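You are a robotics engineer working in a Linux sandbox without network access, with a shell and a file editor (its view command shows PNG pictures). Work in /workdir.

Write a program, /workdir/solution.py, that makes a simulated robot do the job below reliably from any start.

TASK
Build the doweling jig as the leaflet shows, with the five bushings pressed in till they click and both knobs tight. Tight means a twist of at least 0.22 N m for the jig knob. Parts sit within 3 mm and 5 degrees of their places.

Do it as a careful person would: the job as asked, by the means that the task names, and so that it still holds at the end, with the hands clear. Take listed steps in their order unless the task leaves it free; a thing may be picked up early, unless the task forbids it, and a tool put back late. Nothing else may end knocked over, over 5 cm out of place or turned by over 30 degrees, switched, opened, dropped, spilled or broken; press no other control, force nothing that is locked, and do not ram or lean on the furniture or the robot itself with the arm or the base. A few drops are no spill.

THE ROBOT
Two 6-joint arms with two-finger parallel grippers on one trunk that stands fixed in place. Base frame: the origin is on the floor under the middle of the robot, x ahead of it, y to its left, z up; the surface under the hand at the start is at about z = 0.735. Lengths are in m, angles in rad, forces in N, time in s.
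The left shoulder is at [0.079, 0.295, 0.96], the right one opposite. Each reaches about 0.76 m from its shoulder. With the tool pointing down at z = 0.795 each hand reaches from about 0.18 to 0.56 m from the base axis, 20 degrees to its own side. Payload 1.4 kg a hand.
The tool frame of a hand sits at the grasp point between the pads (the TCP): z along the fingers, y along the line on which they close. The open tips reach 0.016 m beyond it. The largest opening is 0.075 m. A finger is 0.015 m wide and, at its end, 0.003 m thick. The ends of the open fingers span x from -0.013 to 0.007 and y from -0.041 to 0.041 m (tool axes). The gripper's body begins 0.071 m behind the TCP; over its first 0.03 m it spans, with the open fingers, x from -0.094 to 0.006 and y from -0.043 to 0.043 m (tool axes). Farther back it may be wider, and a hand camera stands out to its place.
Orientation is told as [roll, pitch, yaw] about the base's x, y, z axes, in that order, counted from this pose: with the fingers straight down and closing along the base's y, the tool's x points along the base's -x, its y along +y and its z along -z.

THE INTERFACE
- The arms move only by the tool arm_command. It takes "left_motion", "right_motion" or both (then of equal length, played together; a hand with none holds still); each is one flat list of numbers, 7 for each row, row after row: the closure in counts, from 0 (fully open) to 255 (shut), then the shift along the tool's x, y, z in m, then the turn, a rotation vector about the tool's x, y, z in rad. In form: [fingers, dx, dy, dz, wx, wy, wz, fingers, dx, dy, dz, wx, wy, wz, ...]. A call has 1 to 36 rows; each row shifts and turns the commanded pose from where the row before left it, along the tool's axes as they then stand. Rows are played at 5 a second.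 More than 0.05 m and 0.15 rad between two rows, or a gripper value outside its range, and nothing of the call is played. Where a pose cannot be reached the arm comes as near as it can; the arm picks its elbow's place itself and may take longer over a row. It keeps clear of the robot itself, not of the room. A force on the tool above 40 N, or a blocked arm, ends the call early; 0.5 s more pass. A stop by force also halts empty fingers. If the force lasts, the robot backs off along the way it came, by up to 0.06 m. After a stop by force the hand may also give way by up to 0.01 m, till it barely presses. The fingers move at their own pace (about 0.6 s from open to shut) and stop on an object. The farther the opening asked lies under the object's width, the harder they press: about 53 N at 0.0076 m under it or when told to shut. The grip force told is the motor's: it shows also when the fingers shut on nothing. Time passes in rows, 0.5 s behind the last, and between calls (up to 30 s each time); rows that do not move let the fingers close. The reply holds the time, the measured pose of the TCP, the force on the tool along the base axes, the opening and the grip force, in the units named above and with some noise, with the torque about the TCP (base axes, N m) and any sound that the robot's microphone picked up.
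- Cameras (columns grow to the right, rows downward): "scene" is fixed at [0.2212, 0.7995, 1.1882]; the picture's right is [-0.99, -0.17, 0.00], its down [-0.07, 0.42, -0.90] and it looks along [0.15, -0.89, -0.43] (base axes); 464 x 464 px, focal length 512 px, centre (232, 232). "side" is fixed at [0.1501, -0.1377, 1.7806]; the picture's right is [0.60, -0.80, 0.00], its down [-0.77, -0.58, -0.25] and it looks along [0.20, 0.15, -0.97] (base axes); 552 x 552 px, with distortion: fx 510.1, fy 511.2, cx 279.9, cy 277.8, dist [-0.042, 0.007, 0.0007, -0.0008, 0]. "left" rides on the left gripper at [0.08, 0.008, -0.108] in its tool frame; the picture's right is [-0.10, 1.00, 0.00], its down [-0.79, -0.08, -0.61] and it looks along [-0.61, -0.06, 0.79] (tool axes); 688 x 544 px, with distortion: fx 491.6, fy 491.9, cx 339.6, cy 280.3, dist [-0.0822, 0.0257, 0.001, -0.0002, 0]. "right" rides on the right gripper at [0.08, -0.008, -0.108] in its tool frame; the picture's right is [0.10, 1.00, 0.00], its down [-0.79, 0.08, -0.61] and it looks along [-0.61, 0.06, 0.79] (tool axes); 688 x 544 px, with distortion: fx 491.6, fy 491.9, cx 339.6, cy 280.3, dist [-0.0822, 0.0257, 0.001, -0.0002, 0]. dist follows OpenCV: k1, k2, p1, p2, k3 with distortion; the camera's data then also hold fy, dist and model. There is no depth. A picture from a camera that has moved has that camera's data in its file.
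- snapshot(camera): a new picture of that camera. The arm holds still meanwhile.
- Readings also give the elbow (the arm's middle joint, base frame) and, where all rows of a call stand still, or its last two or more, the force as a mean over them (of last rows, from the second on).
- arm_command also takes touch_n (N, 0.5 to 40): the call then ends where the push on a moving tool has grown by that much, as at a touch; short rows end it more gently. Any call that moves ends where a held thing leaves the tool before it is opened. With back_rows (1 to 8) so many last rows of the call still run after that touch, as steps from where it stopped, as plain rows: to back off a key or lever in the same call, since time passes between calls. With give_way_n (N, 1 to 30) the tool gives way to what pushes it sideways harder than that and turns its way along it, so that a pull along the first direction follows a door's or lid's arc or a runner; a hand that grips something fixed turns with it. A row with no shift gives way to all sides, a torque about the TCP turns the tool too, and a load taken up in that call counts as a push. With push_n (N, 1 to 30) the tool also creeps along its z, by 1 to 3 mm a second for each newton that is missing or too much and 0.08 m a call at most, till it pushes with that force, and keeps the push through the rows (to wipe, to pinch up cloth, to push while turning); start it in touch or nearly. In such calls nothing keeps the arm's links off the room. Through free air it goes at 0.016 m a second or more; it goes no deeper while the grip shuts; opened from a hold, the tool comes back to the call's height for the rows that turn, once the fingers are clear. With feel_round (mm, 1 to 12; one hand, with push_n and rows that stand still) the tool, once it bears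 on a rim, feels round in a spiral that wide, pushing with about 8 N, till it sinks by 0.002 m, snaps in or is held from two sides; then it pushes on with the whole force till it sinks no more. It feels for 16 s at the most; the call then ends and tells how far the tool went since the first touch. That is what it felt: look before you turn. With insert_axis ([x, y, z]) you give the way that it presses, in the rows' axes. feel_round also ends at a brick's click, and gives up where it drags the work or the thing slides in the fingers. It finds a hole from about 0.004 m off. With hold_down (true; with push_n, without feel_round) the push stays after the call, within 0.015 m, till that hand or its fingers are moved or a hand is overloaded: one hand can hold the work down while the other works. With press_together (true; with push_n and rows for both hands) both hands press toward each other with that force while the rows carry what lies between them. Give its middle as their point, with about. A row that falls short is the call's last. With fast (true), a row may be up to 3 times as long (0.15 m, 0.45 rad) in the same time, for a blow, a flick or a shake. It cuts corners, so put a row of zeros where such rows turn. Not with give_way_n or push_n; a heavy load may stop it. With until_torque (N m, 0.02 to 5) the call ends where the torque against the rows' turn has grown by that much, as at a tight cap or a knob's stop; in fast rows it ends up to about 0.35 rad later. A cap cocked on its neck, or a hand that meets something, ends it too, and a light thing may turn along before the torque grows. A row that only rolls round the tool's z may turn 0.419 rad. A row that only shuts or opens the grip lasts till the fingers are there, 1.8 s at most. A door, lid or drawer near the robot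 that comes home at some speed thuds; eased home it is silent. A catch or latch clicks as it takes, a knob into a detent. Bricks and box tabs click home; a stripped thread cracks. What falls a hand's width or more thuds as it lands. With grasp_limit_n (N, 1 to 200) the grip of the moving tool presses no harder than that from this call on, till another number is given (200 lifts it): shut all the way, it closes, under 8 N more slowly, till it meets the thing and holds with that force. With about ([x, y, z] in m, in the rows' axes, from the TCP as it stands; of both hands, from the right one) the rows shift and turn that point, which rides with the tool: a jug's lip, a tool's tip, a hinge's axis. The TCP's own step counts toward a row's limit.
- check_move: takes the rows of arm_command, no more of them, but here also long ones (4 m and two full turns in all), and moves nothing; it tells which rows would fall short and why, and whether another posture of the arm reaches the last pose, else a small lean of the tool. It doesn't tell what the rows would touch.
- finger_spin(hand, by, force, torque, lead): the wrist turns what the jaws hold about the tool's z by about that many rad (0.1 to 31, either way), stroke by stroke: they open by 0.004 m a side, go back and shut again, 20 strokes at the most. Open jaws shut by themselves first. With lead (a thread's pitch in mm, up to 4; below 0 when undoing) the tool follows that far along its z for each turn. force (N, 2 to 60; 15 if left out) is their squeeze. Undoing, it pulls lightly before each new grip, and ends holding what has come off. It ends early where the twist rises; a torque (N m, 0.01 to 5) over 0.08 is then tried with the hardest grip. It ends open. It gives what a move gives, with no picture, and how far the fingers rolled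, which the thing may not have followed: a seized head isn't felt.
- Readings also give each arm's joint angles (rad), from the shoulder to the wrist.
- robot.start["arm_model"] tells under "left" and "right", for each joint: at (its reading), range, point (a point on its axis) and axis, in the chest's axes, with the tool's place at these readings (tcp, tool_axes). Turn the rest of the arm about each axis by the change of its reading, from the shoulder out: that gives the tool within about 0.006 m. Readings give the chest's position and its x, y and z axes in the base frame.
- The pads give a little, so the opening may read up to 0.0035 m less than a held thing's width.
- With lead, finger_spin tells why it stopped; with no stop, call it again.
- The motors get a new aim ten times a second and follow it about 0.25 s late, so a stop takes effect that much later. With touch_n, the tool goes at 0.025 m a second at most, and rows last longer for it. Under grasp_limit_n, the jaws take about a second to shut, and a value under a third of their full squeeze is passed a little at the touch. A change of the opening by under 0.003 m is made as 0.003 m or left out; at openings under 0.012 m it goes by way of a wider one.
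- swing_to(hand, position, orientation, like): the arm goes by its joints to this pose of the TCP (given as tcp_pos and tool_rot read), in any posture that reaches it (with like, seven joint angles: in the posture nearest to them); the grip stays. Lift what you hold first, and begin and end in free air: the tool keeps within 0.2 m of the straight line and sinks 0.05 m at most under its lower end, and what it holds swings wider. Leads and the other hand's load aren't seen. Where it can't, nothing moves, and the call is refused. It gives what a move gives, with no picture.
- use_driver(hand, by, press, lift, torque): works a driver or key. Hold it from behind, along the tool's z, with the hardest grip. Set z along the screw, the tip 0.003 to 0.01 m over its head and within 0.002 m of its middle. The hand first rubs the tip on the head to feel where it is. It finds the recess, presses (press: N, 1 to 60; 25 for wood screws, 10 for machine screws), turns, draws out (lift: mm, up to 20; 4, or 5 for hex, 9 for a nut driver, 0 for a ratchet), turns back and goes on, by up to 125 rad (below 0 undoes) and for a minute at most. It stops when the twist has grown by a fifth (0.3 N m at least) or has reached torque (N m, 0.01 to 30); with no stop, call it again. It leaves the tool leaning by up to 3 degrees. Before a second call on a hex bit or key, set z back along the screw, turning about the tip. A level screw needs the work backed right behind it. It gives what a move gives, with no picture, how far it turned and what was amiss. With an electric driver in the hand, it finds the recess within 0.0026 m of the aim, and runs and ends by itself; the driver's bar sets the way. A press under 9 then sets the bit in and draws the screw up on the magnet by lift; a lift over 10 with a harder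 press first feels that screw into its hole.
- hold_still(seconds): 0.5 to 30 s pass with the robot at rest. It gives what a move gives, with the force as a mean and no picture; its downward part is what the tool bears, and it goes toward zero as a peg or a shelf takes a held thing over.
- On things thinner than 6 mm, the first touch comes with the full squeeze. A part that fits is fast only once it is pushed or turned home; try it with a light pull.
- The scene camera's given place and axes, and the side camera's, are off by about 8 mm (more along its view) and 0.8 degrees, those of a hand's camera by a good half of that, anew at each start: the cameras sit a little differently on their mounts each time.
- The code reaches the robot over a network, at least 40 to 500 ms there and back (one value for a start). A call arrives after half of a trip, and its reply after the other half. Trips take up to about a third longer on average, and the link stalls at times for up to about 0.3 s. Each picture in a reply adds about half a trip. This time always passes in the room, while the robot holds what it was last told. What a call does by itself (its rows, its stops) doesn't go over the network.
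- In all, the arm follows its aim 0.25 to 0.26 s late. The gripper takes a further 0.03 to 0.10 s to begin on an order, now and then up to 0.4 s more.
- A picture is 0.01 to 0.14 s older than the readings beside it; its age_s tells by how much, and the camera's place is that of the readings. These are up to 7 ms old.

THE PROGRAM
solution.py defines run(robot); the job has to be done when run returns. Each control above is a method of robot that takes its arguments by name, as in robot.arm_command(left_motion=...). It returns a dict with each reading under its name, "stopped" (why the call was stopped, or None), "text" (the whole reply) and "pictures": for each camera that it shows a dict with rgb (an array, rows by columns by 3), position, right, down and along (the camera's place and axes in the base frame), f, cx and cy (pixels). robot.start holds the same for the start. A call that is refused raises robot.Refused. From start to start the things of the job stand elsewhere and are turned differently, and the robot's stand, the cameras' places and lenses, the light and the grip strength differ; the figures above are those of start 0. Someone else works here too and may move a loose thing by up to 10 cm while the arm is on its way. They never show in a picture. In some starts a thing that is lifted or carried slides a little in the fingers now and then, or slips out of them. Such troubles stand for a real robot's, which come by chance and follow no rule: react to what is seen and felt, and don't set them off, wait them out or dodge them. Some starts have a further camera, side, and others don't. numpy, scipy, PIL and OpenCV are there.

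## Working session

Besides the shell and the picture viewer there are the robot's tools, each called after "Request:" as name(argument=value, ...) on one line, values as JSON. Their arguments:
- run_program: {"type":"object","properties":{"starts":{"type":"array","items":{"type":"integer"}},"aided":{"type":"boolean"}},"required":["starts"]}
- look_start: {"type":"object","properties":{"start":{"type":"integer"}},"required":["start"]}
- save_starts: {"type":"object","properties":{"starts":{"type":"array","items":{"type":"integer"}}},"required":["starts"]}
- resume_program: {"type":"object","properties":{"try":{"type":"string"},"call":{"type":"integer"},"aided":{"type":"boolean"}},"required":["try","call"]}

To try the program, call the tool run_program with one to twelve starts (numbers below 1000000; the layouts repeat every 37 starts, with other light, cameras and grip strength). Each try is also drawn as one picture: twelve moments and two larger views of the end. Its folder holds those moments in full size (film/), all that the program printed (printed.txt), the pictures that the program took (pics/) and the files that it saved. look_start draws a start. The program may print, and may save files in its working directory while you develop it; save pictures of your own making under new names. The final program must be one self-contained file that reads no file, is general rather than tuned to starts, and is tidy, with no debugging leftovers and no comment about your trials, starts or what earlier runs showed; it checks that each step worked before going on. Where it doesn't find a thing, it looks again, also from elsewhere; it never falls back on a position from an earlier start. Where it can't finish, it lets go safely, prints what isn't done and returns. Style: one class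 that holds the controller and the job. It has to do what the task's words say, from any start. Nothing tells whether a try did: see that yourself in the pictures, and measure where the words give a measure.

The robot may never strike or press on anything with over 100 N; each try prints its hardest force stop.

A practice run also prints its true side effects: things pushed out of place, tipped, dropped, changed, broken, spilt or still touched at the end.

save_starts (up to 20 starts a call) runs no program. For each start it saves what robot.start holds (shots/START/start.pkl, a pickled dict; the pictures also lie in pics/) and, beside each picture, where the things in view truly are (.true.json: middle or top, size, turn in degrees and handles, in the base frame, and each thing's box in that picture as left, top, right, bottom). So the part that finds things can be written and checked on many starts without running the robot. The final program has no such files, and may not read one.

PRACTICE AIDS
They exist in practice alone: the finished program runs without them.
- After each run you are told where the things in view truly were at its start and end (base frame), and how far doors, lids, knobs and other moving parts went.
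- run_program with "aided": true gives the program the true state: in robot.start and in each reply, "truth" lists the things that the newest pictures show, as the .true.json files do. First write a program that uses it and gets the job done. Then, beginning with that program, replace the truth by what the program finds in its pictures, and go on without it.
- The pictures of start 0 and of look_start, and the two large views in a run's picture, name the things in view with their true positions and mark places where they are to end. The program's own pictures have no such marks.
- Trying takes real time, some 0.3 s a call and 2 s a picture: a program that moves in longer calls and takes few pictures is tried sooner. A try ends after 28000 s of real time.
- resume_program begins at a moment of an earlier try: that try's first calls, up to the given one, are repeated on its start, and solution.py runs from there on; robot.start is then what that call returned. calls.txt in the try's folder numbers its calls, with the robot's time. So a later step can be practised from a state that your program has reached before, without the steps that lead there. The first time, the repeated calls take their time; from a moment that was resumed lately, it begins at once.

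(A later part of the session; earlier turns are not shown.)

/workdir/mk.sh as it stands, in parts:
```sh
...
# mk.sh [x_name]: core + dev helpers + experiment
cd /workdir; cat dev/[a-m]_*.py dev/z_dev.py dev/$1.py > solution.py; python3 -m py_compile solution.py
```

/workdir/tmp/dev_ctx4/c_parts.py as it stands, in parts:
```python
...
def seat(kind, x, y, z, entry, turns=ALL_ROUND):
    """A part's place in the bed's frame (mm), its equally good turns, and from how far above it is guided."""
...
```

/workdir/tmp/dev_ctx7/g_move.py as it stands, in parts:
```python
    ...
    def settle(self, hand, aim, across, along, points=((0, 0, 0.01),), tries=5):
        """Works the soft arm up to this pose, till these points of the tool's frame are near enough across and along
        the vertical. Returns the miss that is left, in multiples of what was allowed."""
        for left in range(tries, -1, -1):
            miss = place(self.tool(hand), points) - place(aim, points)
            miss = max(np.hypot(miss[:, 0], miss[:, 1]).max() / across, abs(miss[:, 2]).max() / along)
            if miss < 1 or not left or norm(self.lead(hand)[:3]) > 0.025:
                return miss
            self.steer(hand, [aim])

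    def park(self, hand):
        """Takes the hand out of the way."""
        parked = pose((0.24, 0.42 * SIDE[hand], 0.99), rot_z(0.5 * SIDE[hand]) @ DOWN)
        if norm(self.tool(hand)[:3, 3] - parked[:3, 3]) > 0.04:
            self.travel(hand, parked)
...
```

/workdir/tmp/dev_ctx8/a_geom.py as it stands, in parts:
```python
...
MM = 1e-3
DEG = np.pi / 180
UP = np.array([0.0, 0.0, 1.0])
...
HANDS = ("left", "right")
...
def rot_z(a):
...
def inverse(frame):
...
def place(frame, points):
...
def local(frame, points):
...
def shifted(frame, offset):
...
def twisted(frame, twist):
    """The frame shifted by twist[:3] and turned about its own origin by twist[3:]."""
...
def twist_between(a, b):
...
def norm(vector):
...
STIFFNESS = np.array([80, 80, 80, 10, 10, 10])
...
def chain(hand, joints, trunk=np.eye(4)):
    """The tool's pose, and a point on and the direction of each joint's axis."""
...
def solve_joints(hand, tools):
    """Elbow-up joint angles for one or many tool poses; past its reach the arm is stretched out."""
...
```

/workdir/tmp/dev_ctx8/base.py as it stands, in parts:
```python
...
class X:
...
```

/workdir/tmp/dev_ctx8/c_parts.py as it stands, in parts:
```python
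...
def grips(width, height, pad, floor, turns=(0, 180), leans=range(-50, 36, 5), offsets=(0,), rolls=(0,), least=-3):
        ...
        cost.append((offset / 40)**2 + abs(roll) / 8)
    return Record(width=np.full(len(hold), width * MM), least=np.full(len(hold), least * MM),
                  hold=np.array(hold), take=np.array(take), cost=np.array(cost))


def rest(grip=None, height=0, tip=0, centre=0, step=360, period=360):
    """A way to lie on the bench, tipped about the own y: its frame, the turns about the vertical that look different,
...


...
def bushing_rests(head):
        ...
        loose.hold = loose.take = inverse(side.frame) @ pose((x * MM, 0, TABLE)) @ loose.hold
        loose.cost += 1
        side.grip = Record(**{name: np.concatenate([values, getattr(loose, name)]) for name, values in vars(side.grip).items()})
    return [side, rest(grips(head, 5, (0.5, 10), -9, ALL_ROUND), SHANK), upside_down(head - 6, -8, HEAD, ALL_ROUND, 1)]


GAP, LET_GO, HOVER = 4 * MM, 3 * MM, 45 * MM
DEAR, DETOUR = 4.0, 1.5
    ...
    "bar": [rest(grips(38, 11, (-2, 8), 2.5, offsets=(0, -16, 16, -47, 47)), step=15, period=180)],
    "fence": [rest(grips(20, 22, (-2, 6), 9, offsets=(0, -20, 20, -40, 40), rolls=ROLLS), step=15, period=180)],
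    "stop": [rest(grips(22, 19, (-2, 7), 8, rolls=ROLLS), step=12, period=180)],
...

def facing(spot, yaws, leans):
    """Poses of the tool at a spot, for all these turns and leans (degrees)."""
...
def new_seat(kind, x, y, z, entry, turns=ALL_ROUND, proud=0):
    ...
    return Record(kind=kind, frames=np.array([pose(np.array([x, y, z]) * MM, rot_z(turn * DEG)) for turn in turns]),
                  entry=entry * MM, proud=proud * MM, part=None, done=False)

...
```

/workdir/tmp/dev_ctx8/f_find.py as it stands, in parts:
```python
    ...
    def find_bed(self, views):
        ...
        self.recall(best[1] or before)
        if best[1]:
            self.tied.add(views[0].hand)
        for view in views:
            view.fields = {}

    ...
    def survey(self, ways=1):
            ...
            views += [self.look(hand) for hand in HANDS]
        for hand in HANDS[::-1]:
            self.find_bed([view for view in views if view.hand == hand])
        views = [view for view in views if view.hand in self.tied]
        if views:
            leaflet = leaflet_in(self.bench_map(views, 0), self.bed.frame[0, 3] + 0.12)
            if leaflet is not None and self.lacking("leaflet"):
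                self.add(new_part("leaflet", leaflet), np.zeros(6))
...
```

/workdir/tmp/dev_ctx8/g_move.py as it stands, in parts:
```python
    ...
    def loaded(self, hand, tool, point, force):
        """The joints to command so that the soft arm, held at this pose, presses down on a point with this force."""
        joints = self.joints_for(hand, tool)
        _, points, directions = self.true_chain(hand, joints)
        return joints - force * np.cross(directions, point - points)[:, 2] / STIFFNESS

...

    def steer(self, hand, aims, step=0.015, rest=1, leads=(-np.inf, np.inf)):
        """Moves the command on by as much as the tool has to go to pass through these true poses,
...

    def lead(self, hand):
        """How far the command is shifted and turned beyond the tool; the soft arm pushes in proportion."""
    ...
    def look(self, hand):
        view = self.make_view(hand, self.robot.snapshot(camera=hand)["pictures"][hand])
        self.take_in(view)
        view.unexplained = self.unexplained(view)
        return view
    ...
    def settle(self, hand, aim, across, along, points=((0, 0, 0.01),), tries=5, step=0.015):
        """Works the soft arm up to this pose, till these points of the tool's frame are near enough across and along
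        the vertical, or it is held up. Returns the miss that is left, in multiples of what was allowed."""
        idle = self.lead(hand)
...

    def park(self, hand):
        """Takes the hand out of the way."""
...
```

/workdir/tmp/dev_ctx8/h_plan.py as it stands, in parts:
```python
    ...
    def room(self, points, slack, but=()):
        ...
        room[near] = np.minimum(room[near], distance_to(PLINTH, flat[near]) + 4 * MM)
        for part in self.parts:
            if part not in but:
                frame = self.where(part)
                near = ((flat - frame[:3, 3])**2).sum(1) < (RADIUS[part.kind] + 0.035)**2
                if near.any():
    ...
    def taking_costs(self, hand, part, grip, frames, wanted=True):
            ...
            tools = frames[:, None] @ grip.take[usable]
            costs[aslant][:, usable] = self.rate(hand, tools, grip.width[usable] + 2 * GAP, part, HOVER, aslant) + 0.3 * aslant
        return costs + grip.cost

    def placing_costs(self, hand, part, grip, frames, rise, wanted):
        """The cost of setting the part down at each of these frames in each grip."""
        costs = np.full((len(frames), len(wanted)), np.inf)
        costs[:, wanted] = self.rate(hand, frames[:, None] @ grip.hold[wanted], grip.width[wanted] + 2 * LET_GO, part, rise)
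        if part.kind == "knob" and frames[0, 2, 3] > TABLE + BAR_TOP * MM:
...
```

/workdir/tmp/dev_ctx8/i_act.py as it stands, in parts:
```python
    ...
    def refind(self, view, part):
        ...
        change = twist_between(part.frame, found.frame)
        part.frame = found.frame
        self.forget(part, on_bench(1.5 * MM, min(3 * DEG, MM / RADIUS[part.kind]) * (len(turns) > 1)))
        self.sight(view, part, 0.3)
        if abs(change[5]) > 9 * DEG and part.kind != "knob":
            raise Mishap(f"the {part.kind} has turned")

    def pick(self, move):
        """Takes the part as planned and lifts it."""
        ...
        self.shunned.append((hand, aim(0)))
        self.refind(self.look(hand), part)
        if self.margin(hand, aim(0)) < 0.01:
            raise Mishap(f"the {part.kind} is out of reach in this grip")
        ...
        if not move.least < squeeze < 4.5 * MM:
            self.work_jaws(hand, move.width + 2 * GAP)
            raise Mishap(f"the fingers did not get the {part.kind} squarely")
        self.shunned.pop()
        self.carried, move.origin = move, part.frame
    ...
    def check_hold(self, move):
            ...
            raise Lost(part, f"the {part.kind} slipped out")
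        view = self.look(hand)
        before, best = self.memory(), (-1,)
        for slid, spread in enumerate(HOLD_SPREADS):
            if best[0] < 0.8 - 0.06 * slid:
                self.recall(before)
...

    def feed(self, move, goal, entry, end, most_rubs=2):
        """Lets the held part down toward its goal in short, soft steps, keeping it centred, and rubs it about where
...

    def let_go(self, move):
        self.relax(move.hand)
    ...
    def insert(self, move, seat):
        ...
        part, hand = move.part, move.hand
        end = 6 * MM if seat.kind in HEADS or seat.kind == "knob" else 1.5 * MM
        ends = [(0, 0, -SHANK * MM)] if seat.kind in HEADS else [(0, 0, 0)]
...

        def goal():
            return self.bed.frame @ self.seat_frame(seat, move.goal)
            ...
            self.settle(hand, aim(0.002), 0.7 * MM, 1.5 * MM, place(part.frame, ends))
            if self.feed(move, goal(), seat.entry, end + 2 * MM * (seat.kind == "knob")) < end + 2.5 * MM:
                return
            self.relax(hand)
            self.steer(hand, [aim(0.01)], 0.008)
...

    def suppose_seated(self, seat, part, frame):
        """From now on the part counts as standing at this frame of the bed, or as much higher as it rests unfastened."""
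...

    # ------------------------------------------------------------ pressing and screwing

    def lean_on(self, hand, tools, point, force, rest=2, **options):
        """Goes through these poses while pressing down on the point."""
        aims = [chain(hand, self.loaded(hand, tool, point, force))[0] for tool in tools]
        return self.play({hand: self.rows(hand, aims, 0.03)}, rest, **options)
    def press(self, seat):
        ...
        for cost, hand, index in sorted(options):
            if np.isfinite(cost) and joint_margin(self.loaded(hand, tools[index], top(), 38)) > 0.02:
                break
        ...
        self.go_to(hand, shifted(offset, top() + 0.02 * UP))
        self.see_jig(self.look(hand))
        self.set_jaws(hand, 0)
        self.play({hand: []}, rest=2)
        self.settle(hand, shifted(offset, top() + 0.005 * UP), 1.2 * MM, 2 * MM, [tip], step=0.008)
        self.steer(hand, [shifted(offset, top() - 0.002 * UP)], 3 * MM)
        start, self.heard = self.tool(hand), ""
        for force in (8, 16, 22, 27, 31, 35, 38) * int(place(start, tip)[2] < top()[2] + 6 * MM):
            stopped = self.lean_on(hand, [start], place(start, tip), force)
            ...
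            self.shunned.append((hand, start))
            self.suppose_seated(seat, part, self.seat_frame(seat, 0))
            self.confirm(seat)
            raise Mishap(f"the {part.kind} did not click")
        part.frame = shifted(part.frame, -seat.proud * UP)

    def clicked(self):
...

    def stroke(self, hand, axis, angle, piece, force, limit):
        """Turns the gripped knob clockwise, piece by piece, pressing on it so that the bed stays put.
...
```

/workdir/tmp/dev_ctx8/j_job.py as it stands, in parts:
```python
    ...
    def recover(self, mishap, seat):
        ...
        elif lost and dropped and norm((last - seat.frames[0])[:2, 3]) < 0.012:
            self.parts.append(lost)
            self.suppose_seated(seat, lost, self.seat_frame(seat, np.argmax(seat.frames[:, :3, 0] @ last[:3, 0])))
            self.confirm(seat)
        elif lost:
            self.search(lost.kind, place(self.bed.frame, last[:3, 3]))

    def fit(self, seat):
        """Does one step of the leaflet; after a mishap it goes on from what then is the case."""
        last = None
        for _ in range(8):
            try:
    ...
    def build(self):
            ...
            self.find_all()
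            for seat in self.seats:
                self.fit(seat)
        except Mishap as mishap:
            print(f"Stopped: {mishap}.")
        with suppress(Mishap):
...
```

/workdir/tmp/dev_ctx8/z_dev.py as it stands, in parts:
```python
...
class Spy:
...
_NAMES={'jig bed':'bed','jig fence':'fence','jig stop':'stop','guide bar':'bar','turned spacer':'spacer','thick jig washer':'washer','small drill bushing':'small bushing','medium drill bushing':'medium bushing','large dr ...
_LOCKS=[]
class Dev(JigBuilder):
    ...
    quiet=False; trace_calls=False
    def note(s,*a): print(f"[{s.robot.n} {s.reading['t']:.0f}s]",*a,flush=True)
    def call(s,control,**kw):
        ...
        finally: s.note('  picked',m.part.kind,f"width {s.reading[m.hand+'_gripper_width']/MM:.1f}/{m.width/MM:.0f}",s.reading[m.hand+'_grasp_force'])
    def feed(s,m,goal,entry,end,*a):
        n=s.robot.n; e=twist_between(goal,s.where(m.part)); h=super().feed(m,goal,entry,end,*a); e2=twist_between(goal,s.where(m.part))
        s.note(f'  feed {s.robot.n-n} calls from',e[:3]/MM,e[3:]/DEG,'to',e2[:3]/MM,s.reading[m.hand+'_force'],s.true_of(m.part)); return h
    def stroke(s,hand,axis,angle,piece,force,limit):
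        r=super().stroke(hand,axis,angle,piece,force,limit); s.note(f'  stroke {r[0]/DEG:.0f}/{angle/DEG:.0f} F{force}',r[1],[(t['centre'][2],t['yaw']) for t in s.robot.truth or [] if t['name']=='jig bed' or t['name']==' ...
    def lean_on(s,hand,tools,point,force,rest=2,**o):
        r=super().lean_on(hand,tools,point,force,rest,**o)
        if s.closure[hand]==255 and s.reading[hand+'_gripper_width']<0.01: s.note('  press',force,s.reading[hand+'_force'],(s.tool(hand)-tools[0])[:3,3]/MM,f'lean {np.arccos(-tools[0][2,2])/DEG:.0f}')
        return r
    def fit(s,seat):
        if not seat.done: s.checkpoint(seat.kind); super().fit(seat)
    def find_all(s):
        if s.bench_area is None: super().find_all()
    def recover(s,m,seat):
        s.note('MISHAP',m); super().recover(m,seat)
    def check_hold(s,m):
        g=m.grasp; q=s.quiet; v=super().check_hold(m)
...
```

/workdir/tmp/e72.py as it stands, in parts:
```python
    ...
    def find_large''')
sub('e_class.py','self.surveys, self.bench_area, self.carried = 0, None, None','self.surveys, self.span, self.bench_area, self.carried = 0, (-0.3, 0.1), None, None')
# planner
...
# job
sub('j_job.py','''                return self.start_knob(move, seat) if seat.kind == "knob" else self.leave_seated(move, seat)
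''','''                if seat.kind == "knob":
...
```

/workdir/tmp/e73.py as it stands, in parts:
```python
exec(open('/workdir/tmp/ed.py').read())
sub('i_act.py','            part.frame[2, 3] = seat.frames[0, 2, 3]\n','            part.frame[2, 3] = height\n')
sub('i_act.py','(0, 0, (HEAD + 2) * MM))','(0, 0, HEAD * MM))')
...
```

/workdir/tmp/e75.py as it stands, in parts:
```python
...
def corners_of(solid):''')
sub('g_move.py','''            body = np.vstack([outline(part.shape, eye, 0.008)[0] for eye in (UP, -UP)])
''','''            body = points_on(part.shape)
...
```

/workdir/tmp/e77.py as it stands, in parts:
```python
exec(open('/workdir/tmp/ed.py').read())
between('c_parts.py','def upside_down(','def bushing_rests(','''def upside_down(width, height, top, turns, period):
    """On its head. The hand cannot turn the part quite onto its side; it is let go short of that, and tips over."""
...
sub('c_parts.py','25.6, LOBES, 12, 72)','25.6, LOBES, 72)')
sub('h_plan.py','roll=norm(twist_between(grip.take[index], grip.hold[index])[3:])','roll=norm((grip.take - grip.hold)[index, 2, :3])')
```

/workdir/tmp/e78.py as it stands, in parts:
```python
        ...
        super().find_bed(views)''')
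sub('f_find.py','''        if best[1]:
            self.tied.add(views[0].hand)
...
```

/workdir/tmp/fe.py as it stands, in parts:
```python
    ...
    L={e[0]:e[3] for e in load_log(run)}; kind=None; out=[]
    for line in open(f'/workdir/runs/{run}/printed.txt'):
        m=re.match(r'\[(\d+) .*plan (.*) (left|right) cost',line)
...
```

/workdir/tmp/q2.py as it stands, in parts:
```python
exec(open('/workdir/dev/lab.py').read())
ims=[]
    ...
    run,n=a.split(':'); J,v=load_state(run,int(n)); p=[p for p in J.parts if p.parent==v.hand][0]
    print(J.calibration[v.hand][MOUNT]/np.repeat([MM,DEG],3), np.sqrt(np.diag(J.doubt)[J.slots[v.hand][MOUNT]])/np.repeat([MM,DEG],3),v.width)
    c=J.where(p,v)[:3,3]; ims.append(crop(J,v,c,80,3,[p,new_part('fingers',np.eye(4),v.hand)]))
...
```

View /workdir/tmp/m.png

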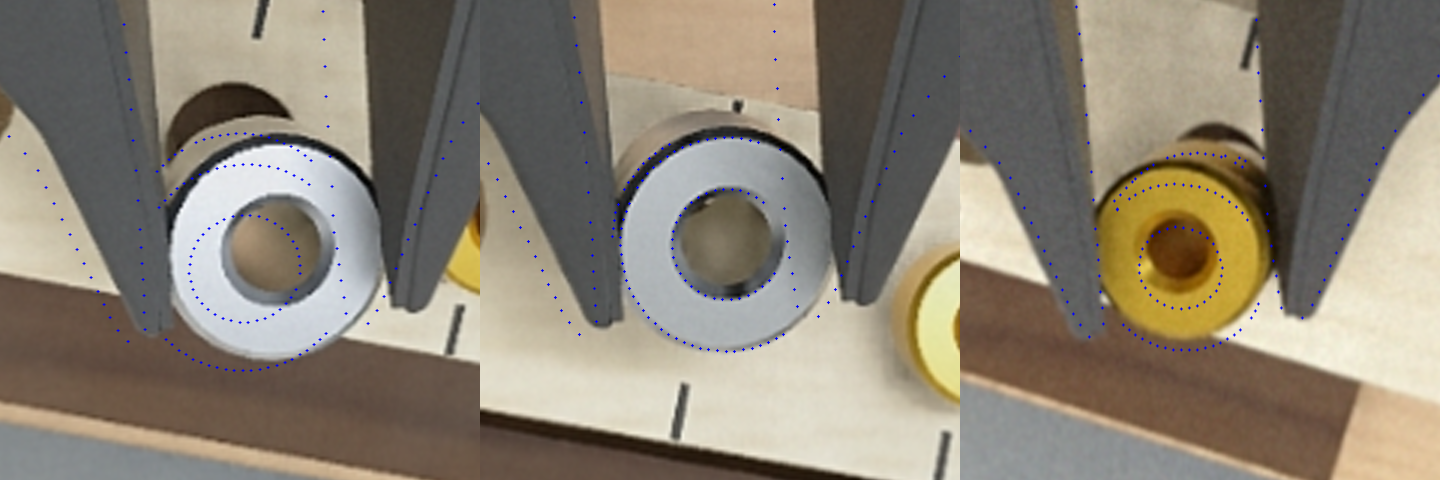

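```bash
cd /workdir; cat > tmp/q3.py <<'E'
exec(open('/workdir/dev/lab.py').read())
ims=[]
U=np.repeat([MM,DEG],3)
for run in sys.argv[1:]:
    J,V=survey_views(run)
    last=sorted(glob.glob(f'/workdir/runs/{run}/cp*.pkl'),key=lambda f:int(f.split('cp')[-1][:-4]))[-1]; st=pickle.load(open(last,'rb'))
    for hand in HANDS:
        vs=[v for v in V if v.hand==hand]
        v=Record(**vars(vs[0])); v.tones=np.mean([u.tones for u in vs],0); v.rgb=np.mean([u.rgb for u in vs],0).astype(np.uint8); v.free=v.free.copy()
        J.mask_gripper(v,fingers=False); sh=J.sight(v,new_part('fingers',np.eye(4),hand))
        a=J.calibration[hand][MOUNT]; b=st['calibration'][hand][MOUNT]
        tips=np.array([(0,-.0375,.016),(0,.0375,.016),(0,0,.01)])
        d=project(v,twisted(J.mount[hand],a),tips)-project(v,twisted(J.mount[hand],b),tips)
        print(run,hand,round(sh,2),a/U,'end',b/U,'px',d[2])
        if run.endswith('16'): ims.append(overlay(J,v,1,[new_part('fingers',np.eye(4),hand)]))
if ims: sheet(ims,2)
E
OMP_NUM_THREADS=1 python3 tmp/q3.py $(cd runs; ls -d 019* 018*)
```

```text
018_start14 left 0.97 [-1.51  2.8   0.41 -0.09 -0.22 -0.4 ] end [-1.25  2.79  0.47 -0.09 -0.35 -0.39] px [0.01 0.25]
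018_start14 right 0.97 [ 0.1   0.5  -2.26  0.48 -0.3   0.26] end [ 0.52  0.71 -2.04  0.53 -0.53  0.32] px [0.04 0.39]
018_start2 left 0.97 [ 0.01  1.16  2.78 -0.26  0.11 -0.08] end [ 0.4   1.75  2.79 -0.13 -0.11  0.1 ] px [0.25 0.69]
018_start2 right 0.97 [ 0.45 -2.71 -4.84  0.15 -0.54 -0.05] end [ 0.81 -2.66 -4.63  0.16 -0.74 -0.03] px [0.02 0.3 ]
018_start5 left 0.97 [-5.34  0.53  2.01 -0.54  0.37 -0.01] end [-5.11  0.93  1.98 -0.44  0.24  0.1 ] px [0.16 0.43]
018_start5 right 0.97 [ 0.04 -1.02 -2.38 -0.03  0.32 -0.24] end [ 0.21 -1.46 -2.14 -0.1   0.2  -0.4 ] px [-0.22  0.08]
018_start9 left 0.96 [-6.13 -5.02  5.29 -0.09  0.45 -0.37] end [-5.77 -5.12  5.49 -0.1   0.22 -0.41] px [-0.06  0.45]
018_start9 right 0.97 [ 3.37 -5.26 -6.38  0.28 -0.04  0.08] end [ 3.71 -5.79 -6.33  0.16 -0.22 -0.07] px [-0.15  0.44]
019_start10 left 0.97 [-4.09 -3.6   4.46  0.02  0.   -0.04] end [-3.84 -3.53  4.43  0.02 -0.1  -0.01] px [0.09 0.19]
019_start10 right 0.94 [-7.74  3.33  9.21  0.16  0.18 -0.23] end [-7.93  3.17 10.32  0.13 -0.04 -0.29] px [-0.19  0.14]
019_start11 left 0.97 [ 2.    2.6   1.09 -0.33  0.12 -0.2 ] end [ 2.01  2.65  1.01 -0.32  0.14 -0.19] px [-0.03 -0.02]
019_start11 right 0.98 [ 3.08  4.1  -8.85  0.02 -0.46 -0.17] end [ 3.11  4.03 -8.56  0.01 -0.53 -0.19] px [-0.03 -0.04]
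019_start12 left 0.97 [-4.74 -5.3   0.46  0.    0.24  0.3 ] end [-4.08 -4.8   0.37  0.08 -0.02  0.5 ] px [0.29 0.46]
019_start12 right 0.97 [-0.01  5.34 -0.21  0.02  0.01 -0.03] end [ 0.28  5.42 -0.09  0.03 -0.16 -0.01] px [0.01 0.35]
019_start15 left 0.98 [ 3.16 -1.06  0.89 -0.65  0.01 -0.36] end [ 3.27 -1.22  0.89 -0.7  -0.03 -0.4 ] px [-0.02  0.04]
019_start15 right 0.97 [-1.31 -1.79  0.87  0.33  0.03  0.33] end [-1.29 -2.21  1.76  0.29 -0.21  0.13] px [-0.44  0.12]
019_start16 left 0.38 [0. 0. 0. 0. 0. 0.] end [-6.   -3.62  9.78 -0.   -0.72 -0.48] px [-8.27  5.04]
019_start16 right 0.98 [ 3.3   0.48 -3.12  0.24 -0.45  0.22] end [ 3.54  0.31 -2.6   0.2  -0.68  0.16] px [-0.07  0.28]
019_start18 left 0.97 [-0.28  3.66  0.9  -0.2  -0.   -0.13] end [-0.27  4.16  0.77 -0.09  0.03  0.03] px [ 0.13 -0.11]
019_start18 right 0.98 [ 2.95  2.09 -2.83  0.02  0.06 -0.18] end [ 3.23  1.69 -2.78 -0.05 -0.08 -0.32] px [-0.22  0.31]
019_start19 left 0.98 [ 2.24 -4.84  1.17 -0.08  0.09  0.03] end [ 2.24 -5.07  1.61 -0.1  -0.   -0.06] px [-0.14 -0.04]
019_start19 right 0.96 [ 0.89 -2.56  6.1   0.15  0.58  0.21] end [ 1.02 -3.22  5.98  0.07  0.58 -0.04] px [-0.39 -0.32]
019_start21 left 0.98 [-1.74 -2.7   2.5  -0.1   0.05 -0.28] end [-1.81 -2.76  2.7  -0.09  0.04 -0.31] px [-0.1  -0.08]
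019_start21 right 0.94 [-8.26  4.3   7.41 -0.06  0.17 -0.57] end [-8.03  3.92  7.95 -0.14 -0.06 -0.71] px [-0.24  0.06]
019_start22 left 0.97 [ 0.4   1.54  1.19 -0.59  0.39 -0.12] end [ 0.27  2.3   1.55 -0.45  0.34  0.15] px [ 0.41 -0.01]
019_start22 right 0.96 [-5.32  3.64  8.87 -0.08  0.36  0.37] end [-5.47  3.25  9.92 -0.16  0.17  0.21] px [-0.23 -0.23]
019_start23 left 0.98 [ 3.33 -1.05 -5.86 -0.32  0.07  0.28] end [ 3.36 -0.58 -5.97 -0.23  0.07  0.44] px [0.19 0.02]
019_start23 right 0.98 [-1.06  0.82 -1.88 -0.31  0.19  0.03] end [-0.9   0.56 -1.79 -0.36  0.11 -0.06] px [-0.09  0.06]
019_start4 left 0.97 [-3.69 -0.29  2.95  0.11 -0.23  0.26] end [-3.73 -0.13  2.93  0.15 -0.21  0.31] px [ 0.02 -0.08]
019_start4 right 0.97 [ 8.82 -0.17 -0.64 -0.21 -0.03  0.07] end [ 8.99 -0.63 -0.79 -0.3  -0.07 -0.07] px [-0.12  0.15]
019_start7 left 0.98 [ 0.69 -1.77  2.67 -0.1   0.22 -0.19] end [ 0.94 -1.52  2.59 -0.05  0.13 -0.1 ] px [0.1  0.24]
019_start7 right 0.97 [ 5.64 -0.48 -0.63  0.21  0.62  0.05] end [ 5.92 -1.63  0.2   0.    0.3  -0.35] px [-0.56  0.17]
```

View /workdir/tmp/m.png

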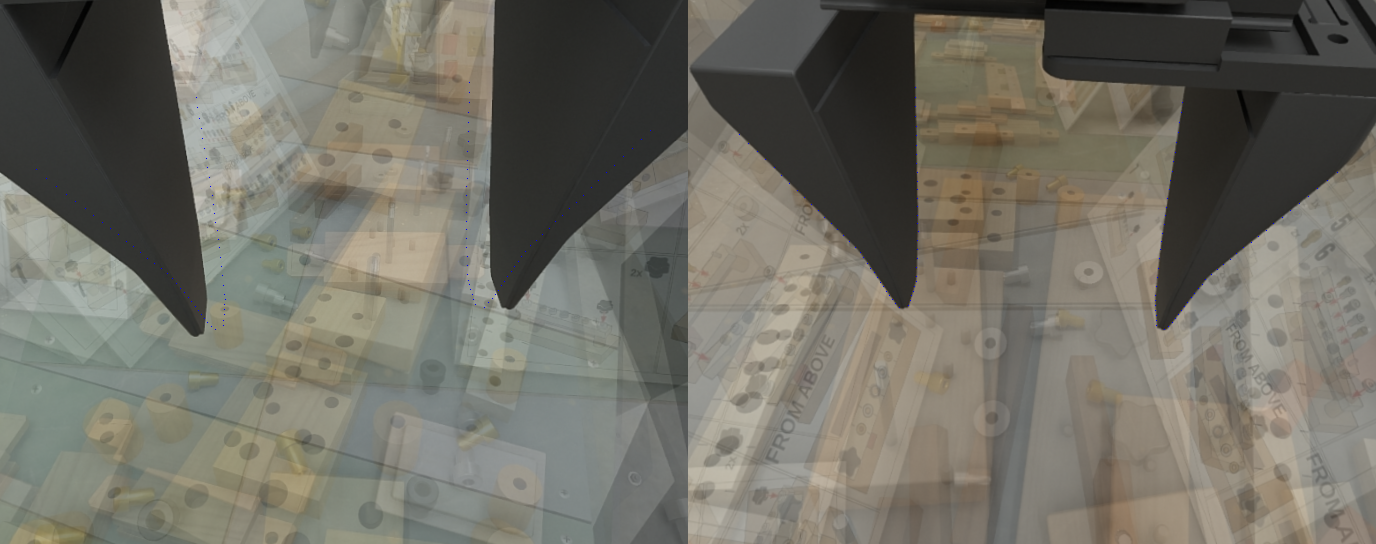

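```bash
cd /workdir; cat > tmp/e1.py <<'E'
exec(open('/workdir/tmp/ed.py').read())
between('e_class','    def take_in(self, view):',None,'''    def fit_camera(self, views):
        """Finds how a hand's camera sits by the open fingers, which alone stay sharp in the mean of its views."""
        hand, before, fits = views[0].hand, self.memory(), []
        mean = Record(**{**vars(views[0]), "tones": np.mean([view.tones for view in views], 0), "free": views[0].free.copy()})
        for nearer in np.arange(-24, 25, 8) * MM:
            self.recall(before)
            self.calibration[hand][MOUNT][:3] = nearer * self.mount[hand][:3, 2]
            self.mask_gripper(mean, fingers=False)
            fits.append((self.sight(mean, new_part("fingers", np.eye(4), hand)) - abs(nearer), self.memory()))
        self.recall(max(fits, key=lambda fit: fit[0])[1])
        for view in views:
            self.mask_gripper(view)
''') if 0 else None
E
cat tmp/ed.py
```

```text
def sub(f,a,b,n=1):
    p='/workdir/dev/'+f; s=open(p).read()
    assert s.count(a)>=1 and (n==0 or s.count(a)==n),(f,s.count(a),a[:70])
    open(p,'w').write(s.replace(a,b))
def between(f,a,b,new):
    p='/workdir/dev/'+f; s=open(p).read(); assert s.count(a)==1,(f,s.count(a),a); i=s.index(a); j=s.index(b,i+1) if b else len(s)
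    open(p,'w').write(s[:i]+new+s[j:])
```

```bash
cd /workdir; cat > tmp/e1.py <<'E'
exec(open('/workdir/tmp/ed.py').read())
between('e_class.py','    def take_in(self, view):',None,'''    def fit_camera(self, views):
        """Finds how a hand's camera sits by the open fingers, which alone stay sharp in the mean of its views."""
        hand, before, fits = views[0].hand, self.memory(), []
        mean = Record(**{**vars(views[0]), "tones": np.mean([view.tones for view in views], 0), "free": views[0].free.copy()})
        for nearer in np.arange(-24, 25, 8) * MM:
            self.recall(before)
            self.calibration[hand][MOUNT][:3] = nearer * self.mount[hand][:3, 2]
            self.mask_gripper(mean, fingers=False)
            fits.append((self.sight(mean, new_part("fingers", np.eye(4), hand)) - abs(nearer), self.memory()))
        self.recall(max(fits, key=lambda fit: fit[0])[1])
        for view in views:
            self.mask_gripper(view)

    def fit_lengthwise(self, view, part):
        """Shifts a long part along itself to where its ends and holes fit best. Returns whether they are borne out."""
        points, tangents, _ = self.visible_edges(view, part)
        across = abs(tangents[:, 0]) < 0.7
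        if across.sum() < 5:
            return True
        frame, camera, shifts = self.where(part, view), self.camera(view), np.arange(-14, 14.1, 0.5) * MM
        spots, _, normals = trace(view, camera, frame, points[across], tangents[across])
        scores = field_score(view, 1.5, project(view, camera, spots + shifts[:, None, None] * frame[:3, 0]), normals)
        best = np.argmax(scores * (1 - abs(shifts) / 0.035))
        part.frame = part.frame @ pose((shifts[best] * (scores[best] > 0.3), 0, 0))
        return scores[best] > 0.3
''')
sub('g_move.py','''        self.take_in(view)
''','''        self.renew_play(hand, view.joints)
        self.mask_gripper(view)
''')
sub('f_find.py','''        for hand in HANDS[::-1]:
            self.find_bed([view for view in views if view.hand == hand])
''','''        for hand in HANDS[::-1]:
            own = [view for view in views if view.hand == hand]
            if self.surveys == 1:
                self.fit_camera(own)
            self.find_bed(own)
''')
sub('g_move.py','''held at this pose, presses down on a point with this force."""''','''held at this pose, pushes on a point with this force."""''')
sub('g_move.py','joints - force * np.cross(directions, point - points)[:, 2] / STIFFNESS','joints + np.cross(directions, point - points) @ force / STIFFNESS')
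sub('i_act.py','self.loaded(hand, tool, point, force))','self.loaded(hand, tool, point, -force * UP))')
sub('i_act.py','tools[index], top(), 38))','tools[index], top(), -38 * UP))')
between('g_move.py','    def steer(self','    def lead(self','''    def steer(self, hand, aims, step=0.015, rest=1):
        """Moves the command on by as much as the tool has to go to pass through these true poses."""
        here = self.read_tool(hand)
        aims = [twisted(here, self.lead(hand) + twist_between(here, self.as_read(hand, aim))) for aim in aims]
        return self.play({hand: self.rows(hand, aims, step)}, rest)

''')
between('g_move.py','''        the vertical, or it is held up.''','    def park(','''        the vertical. Returns the miss that is left, in multiples of what was allowed."""
        for left in range(tries, -1, -1):
            miss = place(self.tool(hand), points) - place(aim, points)
            miss = max(np.hypot(miss[:, 0], miss[:, 1]).max() / across, abs(miss[:, 2]).max() / along)
            if norm(self.lead(hand)[:3]) > 0.014:
                self.relax(hand)
                raise Mishap(f"something is in the way of the {hand} hand")
            if miss < 1 or not left:
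                return miss
            self.steer(hand, [aim], step)

''')
# grips
sub('c_parts.py','''    return Record(width=np.full(len(hold), width * MM), least=np.full(len(hold), least * MM),
''','''    return Record(width=np.full(len(hold), width * MM), least=np.full(len(hold), least * MM), firm=np.full(len(hold), True),
''')
sub('c_parts.py','''        loose.cost += 1
''','''        loose.cost, loose.firm = loose.cost + 1, ~loose.firm
''')
sub('c_parts.py','''def rest(grip=None,''','''def showing_ends(grip, half, top):
    """Makes those grips on a long part dear in which the hand's camera sees neither of its ends."""
    sights = np.array([local(hold, np.array([(-half, 0, top), (half, 0, top)]) * MM) for hold in grip.hold]) - (0.08, 0, -0.108)
    grip.cost += np.clip((abs(np.arctan2(-sights[..., 0], sights[..., 2]) / DEG - 30).min(1) - 13) / 3, 0, 2.5)
    return grip


def rest(grip=None,''')
sub('c_parts.py','''rest(grips(20, 22, (-2, 6), 9, offsets=(0, -20, 20, -40, 40), rolls=ROLLS), step=15''','''rest(showing_ends(grips(20, 22, (-2, 6), 9, offsets=(0, -20, 20, -40, 40), rolls=ROLLS), 85, 32), step=15''')
sub('h_plan.py','''        costs = np.full((len(frames), len(wanted)), np.inf)
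''','''        costs, wanted = np.full((len(frames), len(wanted)), np.inf), wanted & (grip.firm | (frames[0, 2, 2] < 0.5))
''')
between('h_plan.py','''            costs[aslant][:, usable] = self.rate(''','        return costs + grip.cost','''            eyes = (tools @ self.mount[hand])[..., :3, 3] + 0.03 * (-tools[..., :3, 2] if aslant else UP)
            blind = self.hidden(eyes.reshape(-1, 3), frames[0, :3, 3], None, part).reshape(eyes.shape[:2])
            costs[aslant][:, usable] = self.rate(hand, tools, grip.width[usable] + 2 * GAP, part, HOVER, aslant) + 0.3 * aslant + 3 * blind
''')
sub('c_parts.py','''def facing(spot''','''def leading_points(kind):
    """The points of a part that first meet its hole, pegs or studs."""
    if kind in ("bar", "fence", "stop"):
        return np.array([(0.75 * RADIUS[kind] * side, 0, 0) for side in (-1, 1)])
    return np.array([(0, 0, -SHANK * MM * (kind in HEADS))])


def facing(spot''')
sub('c_parts.py','part=None, done=False)','part=None, frame=None, done=False)')
# refind
sub('i_act.py','''        part.frame = found.frame
        self.forget(part, on_bench(1.5 * MM, min(3 * DEG, MM / RADIUS[part.kind]) * (len(turns) > 1)))
''','''        part.frame = found.frame
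        if part.kind in FOOTPRINTS:
            part.frame = part.frame @ pose((-change[:3] @ part.frame[:3, 0], 0, 0))
            if not self.fit_lengthwise(view, part):
                raise Lost(part, f"the {part.kind} does not end where it did")
        self.forget(part, on_bench(1.5 * MM, min(3 * DEG, MM / RADIUS[part.kind]) * (len(turns) > 1)))
''')
sub('i_act.py','''        self.refind(self.look(hand), part)
''','''        view = self.look(hand)
        if self.visible_edges(view, part)[2] > 0.25:
            self.refind(view, part)
''')
sub('i_act.py','''            self.work_jaws(hand, move.width + 2 * GAP)
            raise Mishap(f"the fingers did not get the {part.kind} squarely")
''','''            self.work_jaws(hand, move.width + 2 * GAP)
            raise Lost(part, f"the fingers did not get the {part.kind} squarely")
''')
sub('i_act.py','''        if best[1]:
            move.grasp = part.frame
        return view
''','''        if part.kind in FOOTPRINTS:
            self.fit_lengthwise(view, part)
        if best[1]:
            move.grasp = part.frame
        return view
''')
sub('i_act.py','''        for part in self.parts:
            if part.kind in ("spacer", "bar") and part.parent is self.bed:
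                self.sight(view, part, 0.6)
''','''        for seat in self.seats:
            if seat.done and seat.kind in ("stop", "spacer", "bar"):
                self.sight(view, seat.part, 0.6)
''')
between('i_act.py','    def feed(self','    def let_go(','''    def feed(self, move, goal, entry, end, sweeps=8):
        """Lets the held part down toward its goal in short, soft steps. Where it catches, it is swept lightly across
        the spot, each time another way. Returns how far above and how far beside its goal it is left."""
        part, hand = move.part, move.hand
        ends, width = leading_points(part.kind) * (goal[2, 2] > 0.7), self.reading[hand + "_gripper_width"]
        idle = solve_joints(hand, self.command[hand]) - self.joints(hand)

        def aim(offset, force=0 * UP, turn=0.0):
            frame = twisted(goal, centre + np.r_[offset, 0, 0, turn])
            return chain(hand, self.loaded(hand, frame @ inverse(part.frame), place(frame, ends).mean(0), force) + idle)[0]

        centre, depth, tried, stopped = np.zeros(6), np.inf, 0, None
        for left in range(70, -1, -1):
            offsets = place(self.where(part), ends) - place(goal, ends)
            height, aside = offsets[:, 2].max(), np.hypot(offsets[:, 0], offsets[:, 1]).max()
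            caught, slid = height > depth + 3.5 * MM, abs(self.reading[hand + "_gripper_width"] - width) > MM
            if height < end or caught and (tried == sweeps or height < end + 2 * MM) or slid or stopped or not left:
                return height, aside
            if caught:
                way, turn = rot_z(1.95 * left)[:, 0], self.random.normal(0, 0.5 * MM / RADIUS[part.kind]) * (len(ends) > 1)
                push = (2 + 0.25 * tried * (height < entry - 3 * MM)) * -UP
                aims = 3 * [aim((height + 2.5 * MM) * UP - SWEEP * way, turn=turn)] + 2 * [aim(height * UP - SWEEP * way, push, turn)]
                aims += [aim(height * UP + share * SWEEP * way, push + 0.5 * norm(push) * way, turn) for share in np.linspace(-1, 1, 5)]
                depth, tried = height - 5 * MM, tried + 1
            else:
                if tried:
                    centre, tried = twist_between(goal, self.where(part)) * (1, 1, 0, 0, 0, 1), 0
                depth = max(min(depth, height) - (3 if height > entry - 2 * MM else 6) * MM, end - 4 * MM)
                aims = [aim(depth * UP)]
            stopped = self.play({hand: self.rows(hand, aims, 0.03)})

''')
sub('c_parts.py','GAP, LET_GO, HOVER = 4 * MM, 3 * MM, 45 * MM','GAP, LET_GO, HOVER, SWEEP = 4 * MM, 3 * MM, 45 * MM, 2.5 * MM')
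between('i_act.py','        end = 6 * MM if seat.kind in HEADS','        def goal():','''        ends, end = leading_points(part.kind), seat.proud + (3 if part.kind in HEADS else 1.5) * MM
        enough = seat.entry - 5 * MM if part.kind in HEADS else end + 2.5 * MM

''')
sub('i_act.py','''            if self.feed(move, goal(), seat.entry, end + 2 * MM * (seat.kind == "knob")) < end + 2.5 * MM:
                return
''','''            height, aside = self.feed(move, goal(), seat.entry, end)
            if height < enough and aside < 4.5 * MM:
                return
''')
between('i_act.py','    def suppose_seated(','    # ------------------------------------------------------------ pressing','''    def suppose_seated(self, seat, raised=0.0):
        """From now on the seat's part counts as resting there unfastened, or as caught so much higher and askew."""
        part = seat.part
        part.parent, part.frame = self.bed, shifted(seat.frame, (seat.proud + raised) * UP)
        spread = (1.5, 1.5, 3, 5, 5, 0.2) if raised else (0.4, 0.4, 2, 0.05, 0.05, 20 if seat.kind == "knob" else 0.2)
        self.forget(part, np.repeat([MM, DEG], 3) * spread)

    def is_seated(self, view, seat):
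        """Whether the view shows the seat's part down in its place; a bushing only has to be in its hole."""
        self.see_jig(view)
        for raised in (0, 7 * MM)[:1 + (seat.kind in HEADS)]:
            self.suppose_seated(seat, raised)
            if self.sight(view, seat.part, 0.55) > 0.55:
                return seat.part.frame[2, 3] < seat.frame[2, 3] + seat.proud + (11 if seat.kind in HEADS else 3.5) * MM
        self.suppose_seated(seat)
        return False

    def leave_seated(self, move, seat):
        """Lets the part go, and sees that it stays at its seat."""
        hand = move.hand
        self.let_go(move)
        seat.part, seat.frame = move.part, self.seat_frame(seat, move.goal)
        self.suppose_seated(seat)
        if seat.kind == "knob":
            self.work_jaws(hand, 0.05)
        seen = self.is_seated(self.look(hand), seat)
        self.rise(hand, max(seat.entry + 0.012, 0.035))
        self.confirm(seat, seen)

    def confirm(self, seat, seen=False):
        """Makes sure, by more looks if need be, that the seat's part is there."""
        part = seat.part
        for _ in range(3):
            for view in [] if seen else self.look_at(place(self.where(part), (0, 0, 0.01)), 0.08):
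                seen = self.is_seated(view, seat)
                self.shunned.append((view.hand, self.tool(view.hand)))
        if not seen:
            seat.part = None
            raise Lost(part, f"the {part.kind} did not stay at its place")
        if not seat.proud:
            part.frame[2, 3] = seat.frame[2, 3]
            self.forget(part, np.repeat([MM, DEG], 3) * (0.4, 0.4, 0.1, 0.05, 0.02, 0.2))

''')
sub('i_act.py','''        self.see_jig(self.look(hand))
        self.set_jaws(hand, 0)
''','''        self.is_seated(self.look(hand), seat)
        self.set_jaws(hand, 0)
''')
sub('i_act.py','''        start, self.heard = self.tool(hand), ""
''','''        start = self.tool(hand)
''')
sub('i_act.py','''            self.suppose_seated(seat, part, self.seat_frame(seat, 0))
            self.confirm(seat)
            raise Mishap(f"the {part.kind} did not click")
        part.frame = shifted(part.frame, -seat.proud * UP)
''','''            self.confirm(seat)
            raise Mishap(f"the {part.kind} did not click")
        part.frame = seat.frame.copy()
''')
sub('j_job.py','''            self.parts.append(lost)
            self.suppose_seated(seat, lost, self.seat_frame(seat, np.argmax(seat.frames[:, :3, 0] @ last[:3, 0])))
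            self.confirm(seat)
''','''            self.parts.append(lost)
            seat.part, seat.frame = lost, self.seat_frame(seat, np.argmax(seat.frames[:, :3, 0] @ last[:3, 0]))
            self.suppose_seated(seat)
            self.confirm(seat)
''')
sub('j_job.py','''        last = None
        for _ in range(8):''','''        last, self.heard = None, ""
        for _ in range(8):''')
# dev
between('z_dev.py','    def feed(s','    def stroke(s','''    bias=0
    def feed(s,m,goal,entry,end,*a):
        n=s.robot.n; e=twist_between(goal,s.where(m.part)); b=np.zeros(3)
        if s.bias and not a and not hasattr(m,'biased'):
            m.biased=1; b=s.bias*MM*rot_z(s.random.uniform(0,7))[:,0]; goal=shifted(goal,b); s.settle(m.hand,shifted(goal,(entry+2*MM)*UP)@inverse(m.part.frame),.7*MM,1.5*MM)
        s.track=[]; s.tracked=(m,goal); h=super().feed(m,goal,entry,end,*a); s.tracked=None; e2=twist_between(goal,s.where(m.part))
        s.note(f'  feed {s.robot.n-n} calls from',e[:3]/MM,e[3:]/DEG,'to',e2[:3]/MM,s.reading[m.hand+'_force'],s.true_of(m.part))
        s.note('   track',m.part.kind,'bias',b[:2]/MM,' '.join(s.track)); return h
    tracked=None
    def play(s,rows,rest=1,**o):
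        r=super().play(rows,rest,**o)
        if s.tracked:
            m,goal=s.tracked; ends=leading_points(m.part.kind); d=(place(s.where(m.part),ends)-place(goal,ends))/MM
            s.track.append(f"S({d[:,0].mean():.1f},{d[:,1].mean():.1f}){d[:,2].max():.1f}" if len(rows[m.hand])>6 else f"{d[:,2].max():.1f}")
        return r
''')
sub('z_dev.py','''    def note(s,*a): print(f"[{s.robot.n} {s.reading['t']:.0f}s]",*a,flush=True)''','''    def note(s,*a): print(f"[{s.robot.n} {s.reading['t']:.0f}s]",*a,file=_NOTES,flush=True)''')
sub('z_dev.py','_LOCKS=[]',"_LOCKS=[]; _NOTES=open('notes.txt','w')")
E
python3 tmp/e1.py && sed -i 's/printed.txt/notes.txt/' tmp/fe.py && cat > dev/x_bias.py <<'E'
def run(robot):
    import traceback
    J=Dev(Spy(robot)); J.bias=1.5
    try: J.build()
    except Exception: print(traceback.format_exc()[-700:])
E
./mk.sh x_bias; cat > tmp/q3.py <<'E'
exec(open('/workdir/dev/lab.py').read())
U=np.repeat([MM,DEG],3)
for run in sys.argv[1:]:
    J,V=survey_views(run)
    for hand in HANDS:
        vs=[v for v in V if v.hand==hand]; t=time.time(); J.fit_camera(vs); t=time.time()-t
        v=vs[0]; J.mask_gripper(v,False); print(run,hand,J.calibration[hand][MOUNT]/U,round(t,1),J.sight(v,new_part('fingers',np.eye(4),hand),2))
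E
OMP_NUM_THREADS=1 python3 tmp/q3.py 019_start16 019_start10 019_start21; cat tmp/t13.py
```

```text
019_start16 left [-11.64  -0.81  18.52  -0.23  -0.29   0.02] 2.8 0.8873130869789942
019_start16 right [ 3.29  0.49 -3.12  0.24 -0.45  0.22] 3.0 0.9610648417351795
019_start10 left [-4.09 -3.59  4.45  0.02  0.01 -0.04] 3.4 0.9663677405335315
019_start10 right [-7.74  3.33  9.2   0.16  0.18 -0.23] 3.0 0.9136191247452733
019_start21 left [-1.74 -2.71  2.5  -0.1   0.05 -0.29] 3.0 0.9741895506540443
019_start21 right [-8.26  4.3   7.41 -0.06  0.17 -0.57] 2.9 0.9142849785264429
exec(open('/workdir/dev/lab.py').read())
for s in map(int,sys.argv[1:]):
    J=truth_scene(s); out=[]; t0=time.time()
    for S in seats():
        goals=J.bed.frame@S.frames; lift=0.006*('bushing' in S.kind)+0.008*(S.kind=='knob'); goals[:,2,3]+=lift
        c=[p for p in J.parts if p.kind==S.kind and p.parent is None]
        if not c: out.append(S.kind[:3]+':none'); continue
        for k in range(3):
            m=J.plan(c,goals,S.entry+0.012-lift)
            if np.isfinite(m.cost) and m.stage is not None: m.part.frame=m.stage; out.append(f'[{m.hand[0]}{m.cost:.1f}>')
            else: break
        p=m.part if np.isfinite(m.cost) else c[0]
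        if not np.isfinite(m.cost): out.append(f'**{S.kind}{p.frame[:2,3]} take:'+''.join(h[0] for h in HANDS if np.isfinite(J.taking_costs(h,p,rest_of(p).grip,p.frame[None])).any()))
        else: out.append(f"{m.hand[0]}{m.cost:.1f}"+f"({np.arccos(-m.hold[2,2])/DEG*np.sign(-m.hold[2,0]):.0f})"*(S.kind in HEADS))
        p.parent=J.bed; p.frame=S.frames[0]
    print(s,' '.join(out),f'{time.time()-t0:.0f}s',flush=True)
```

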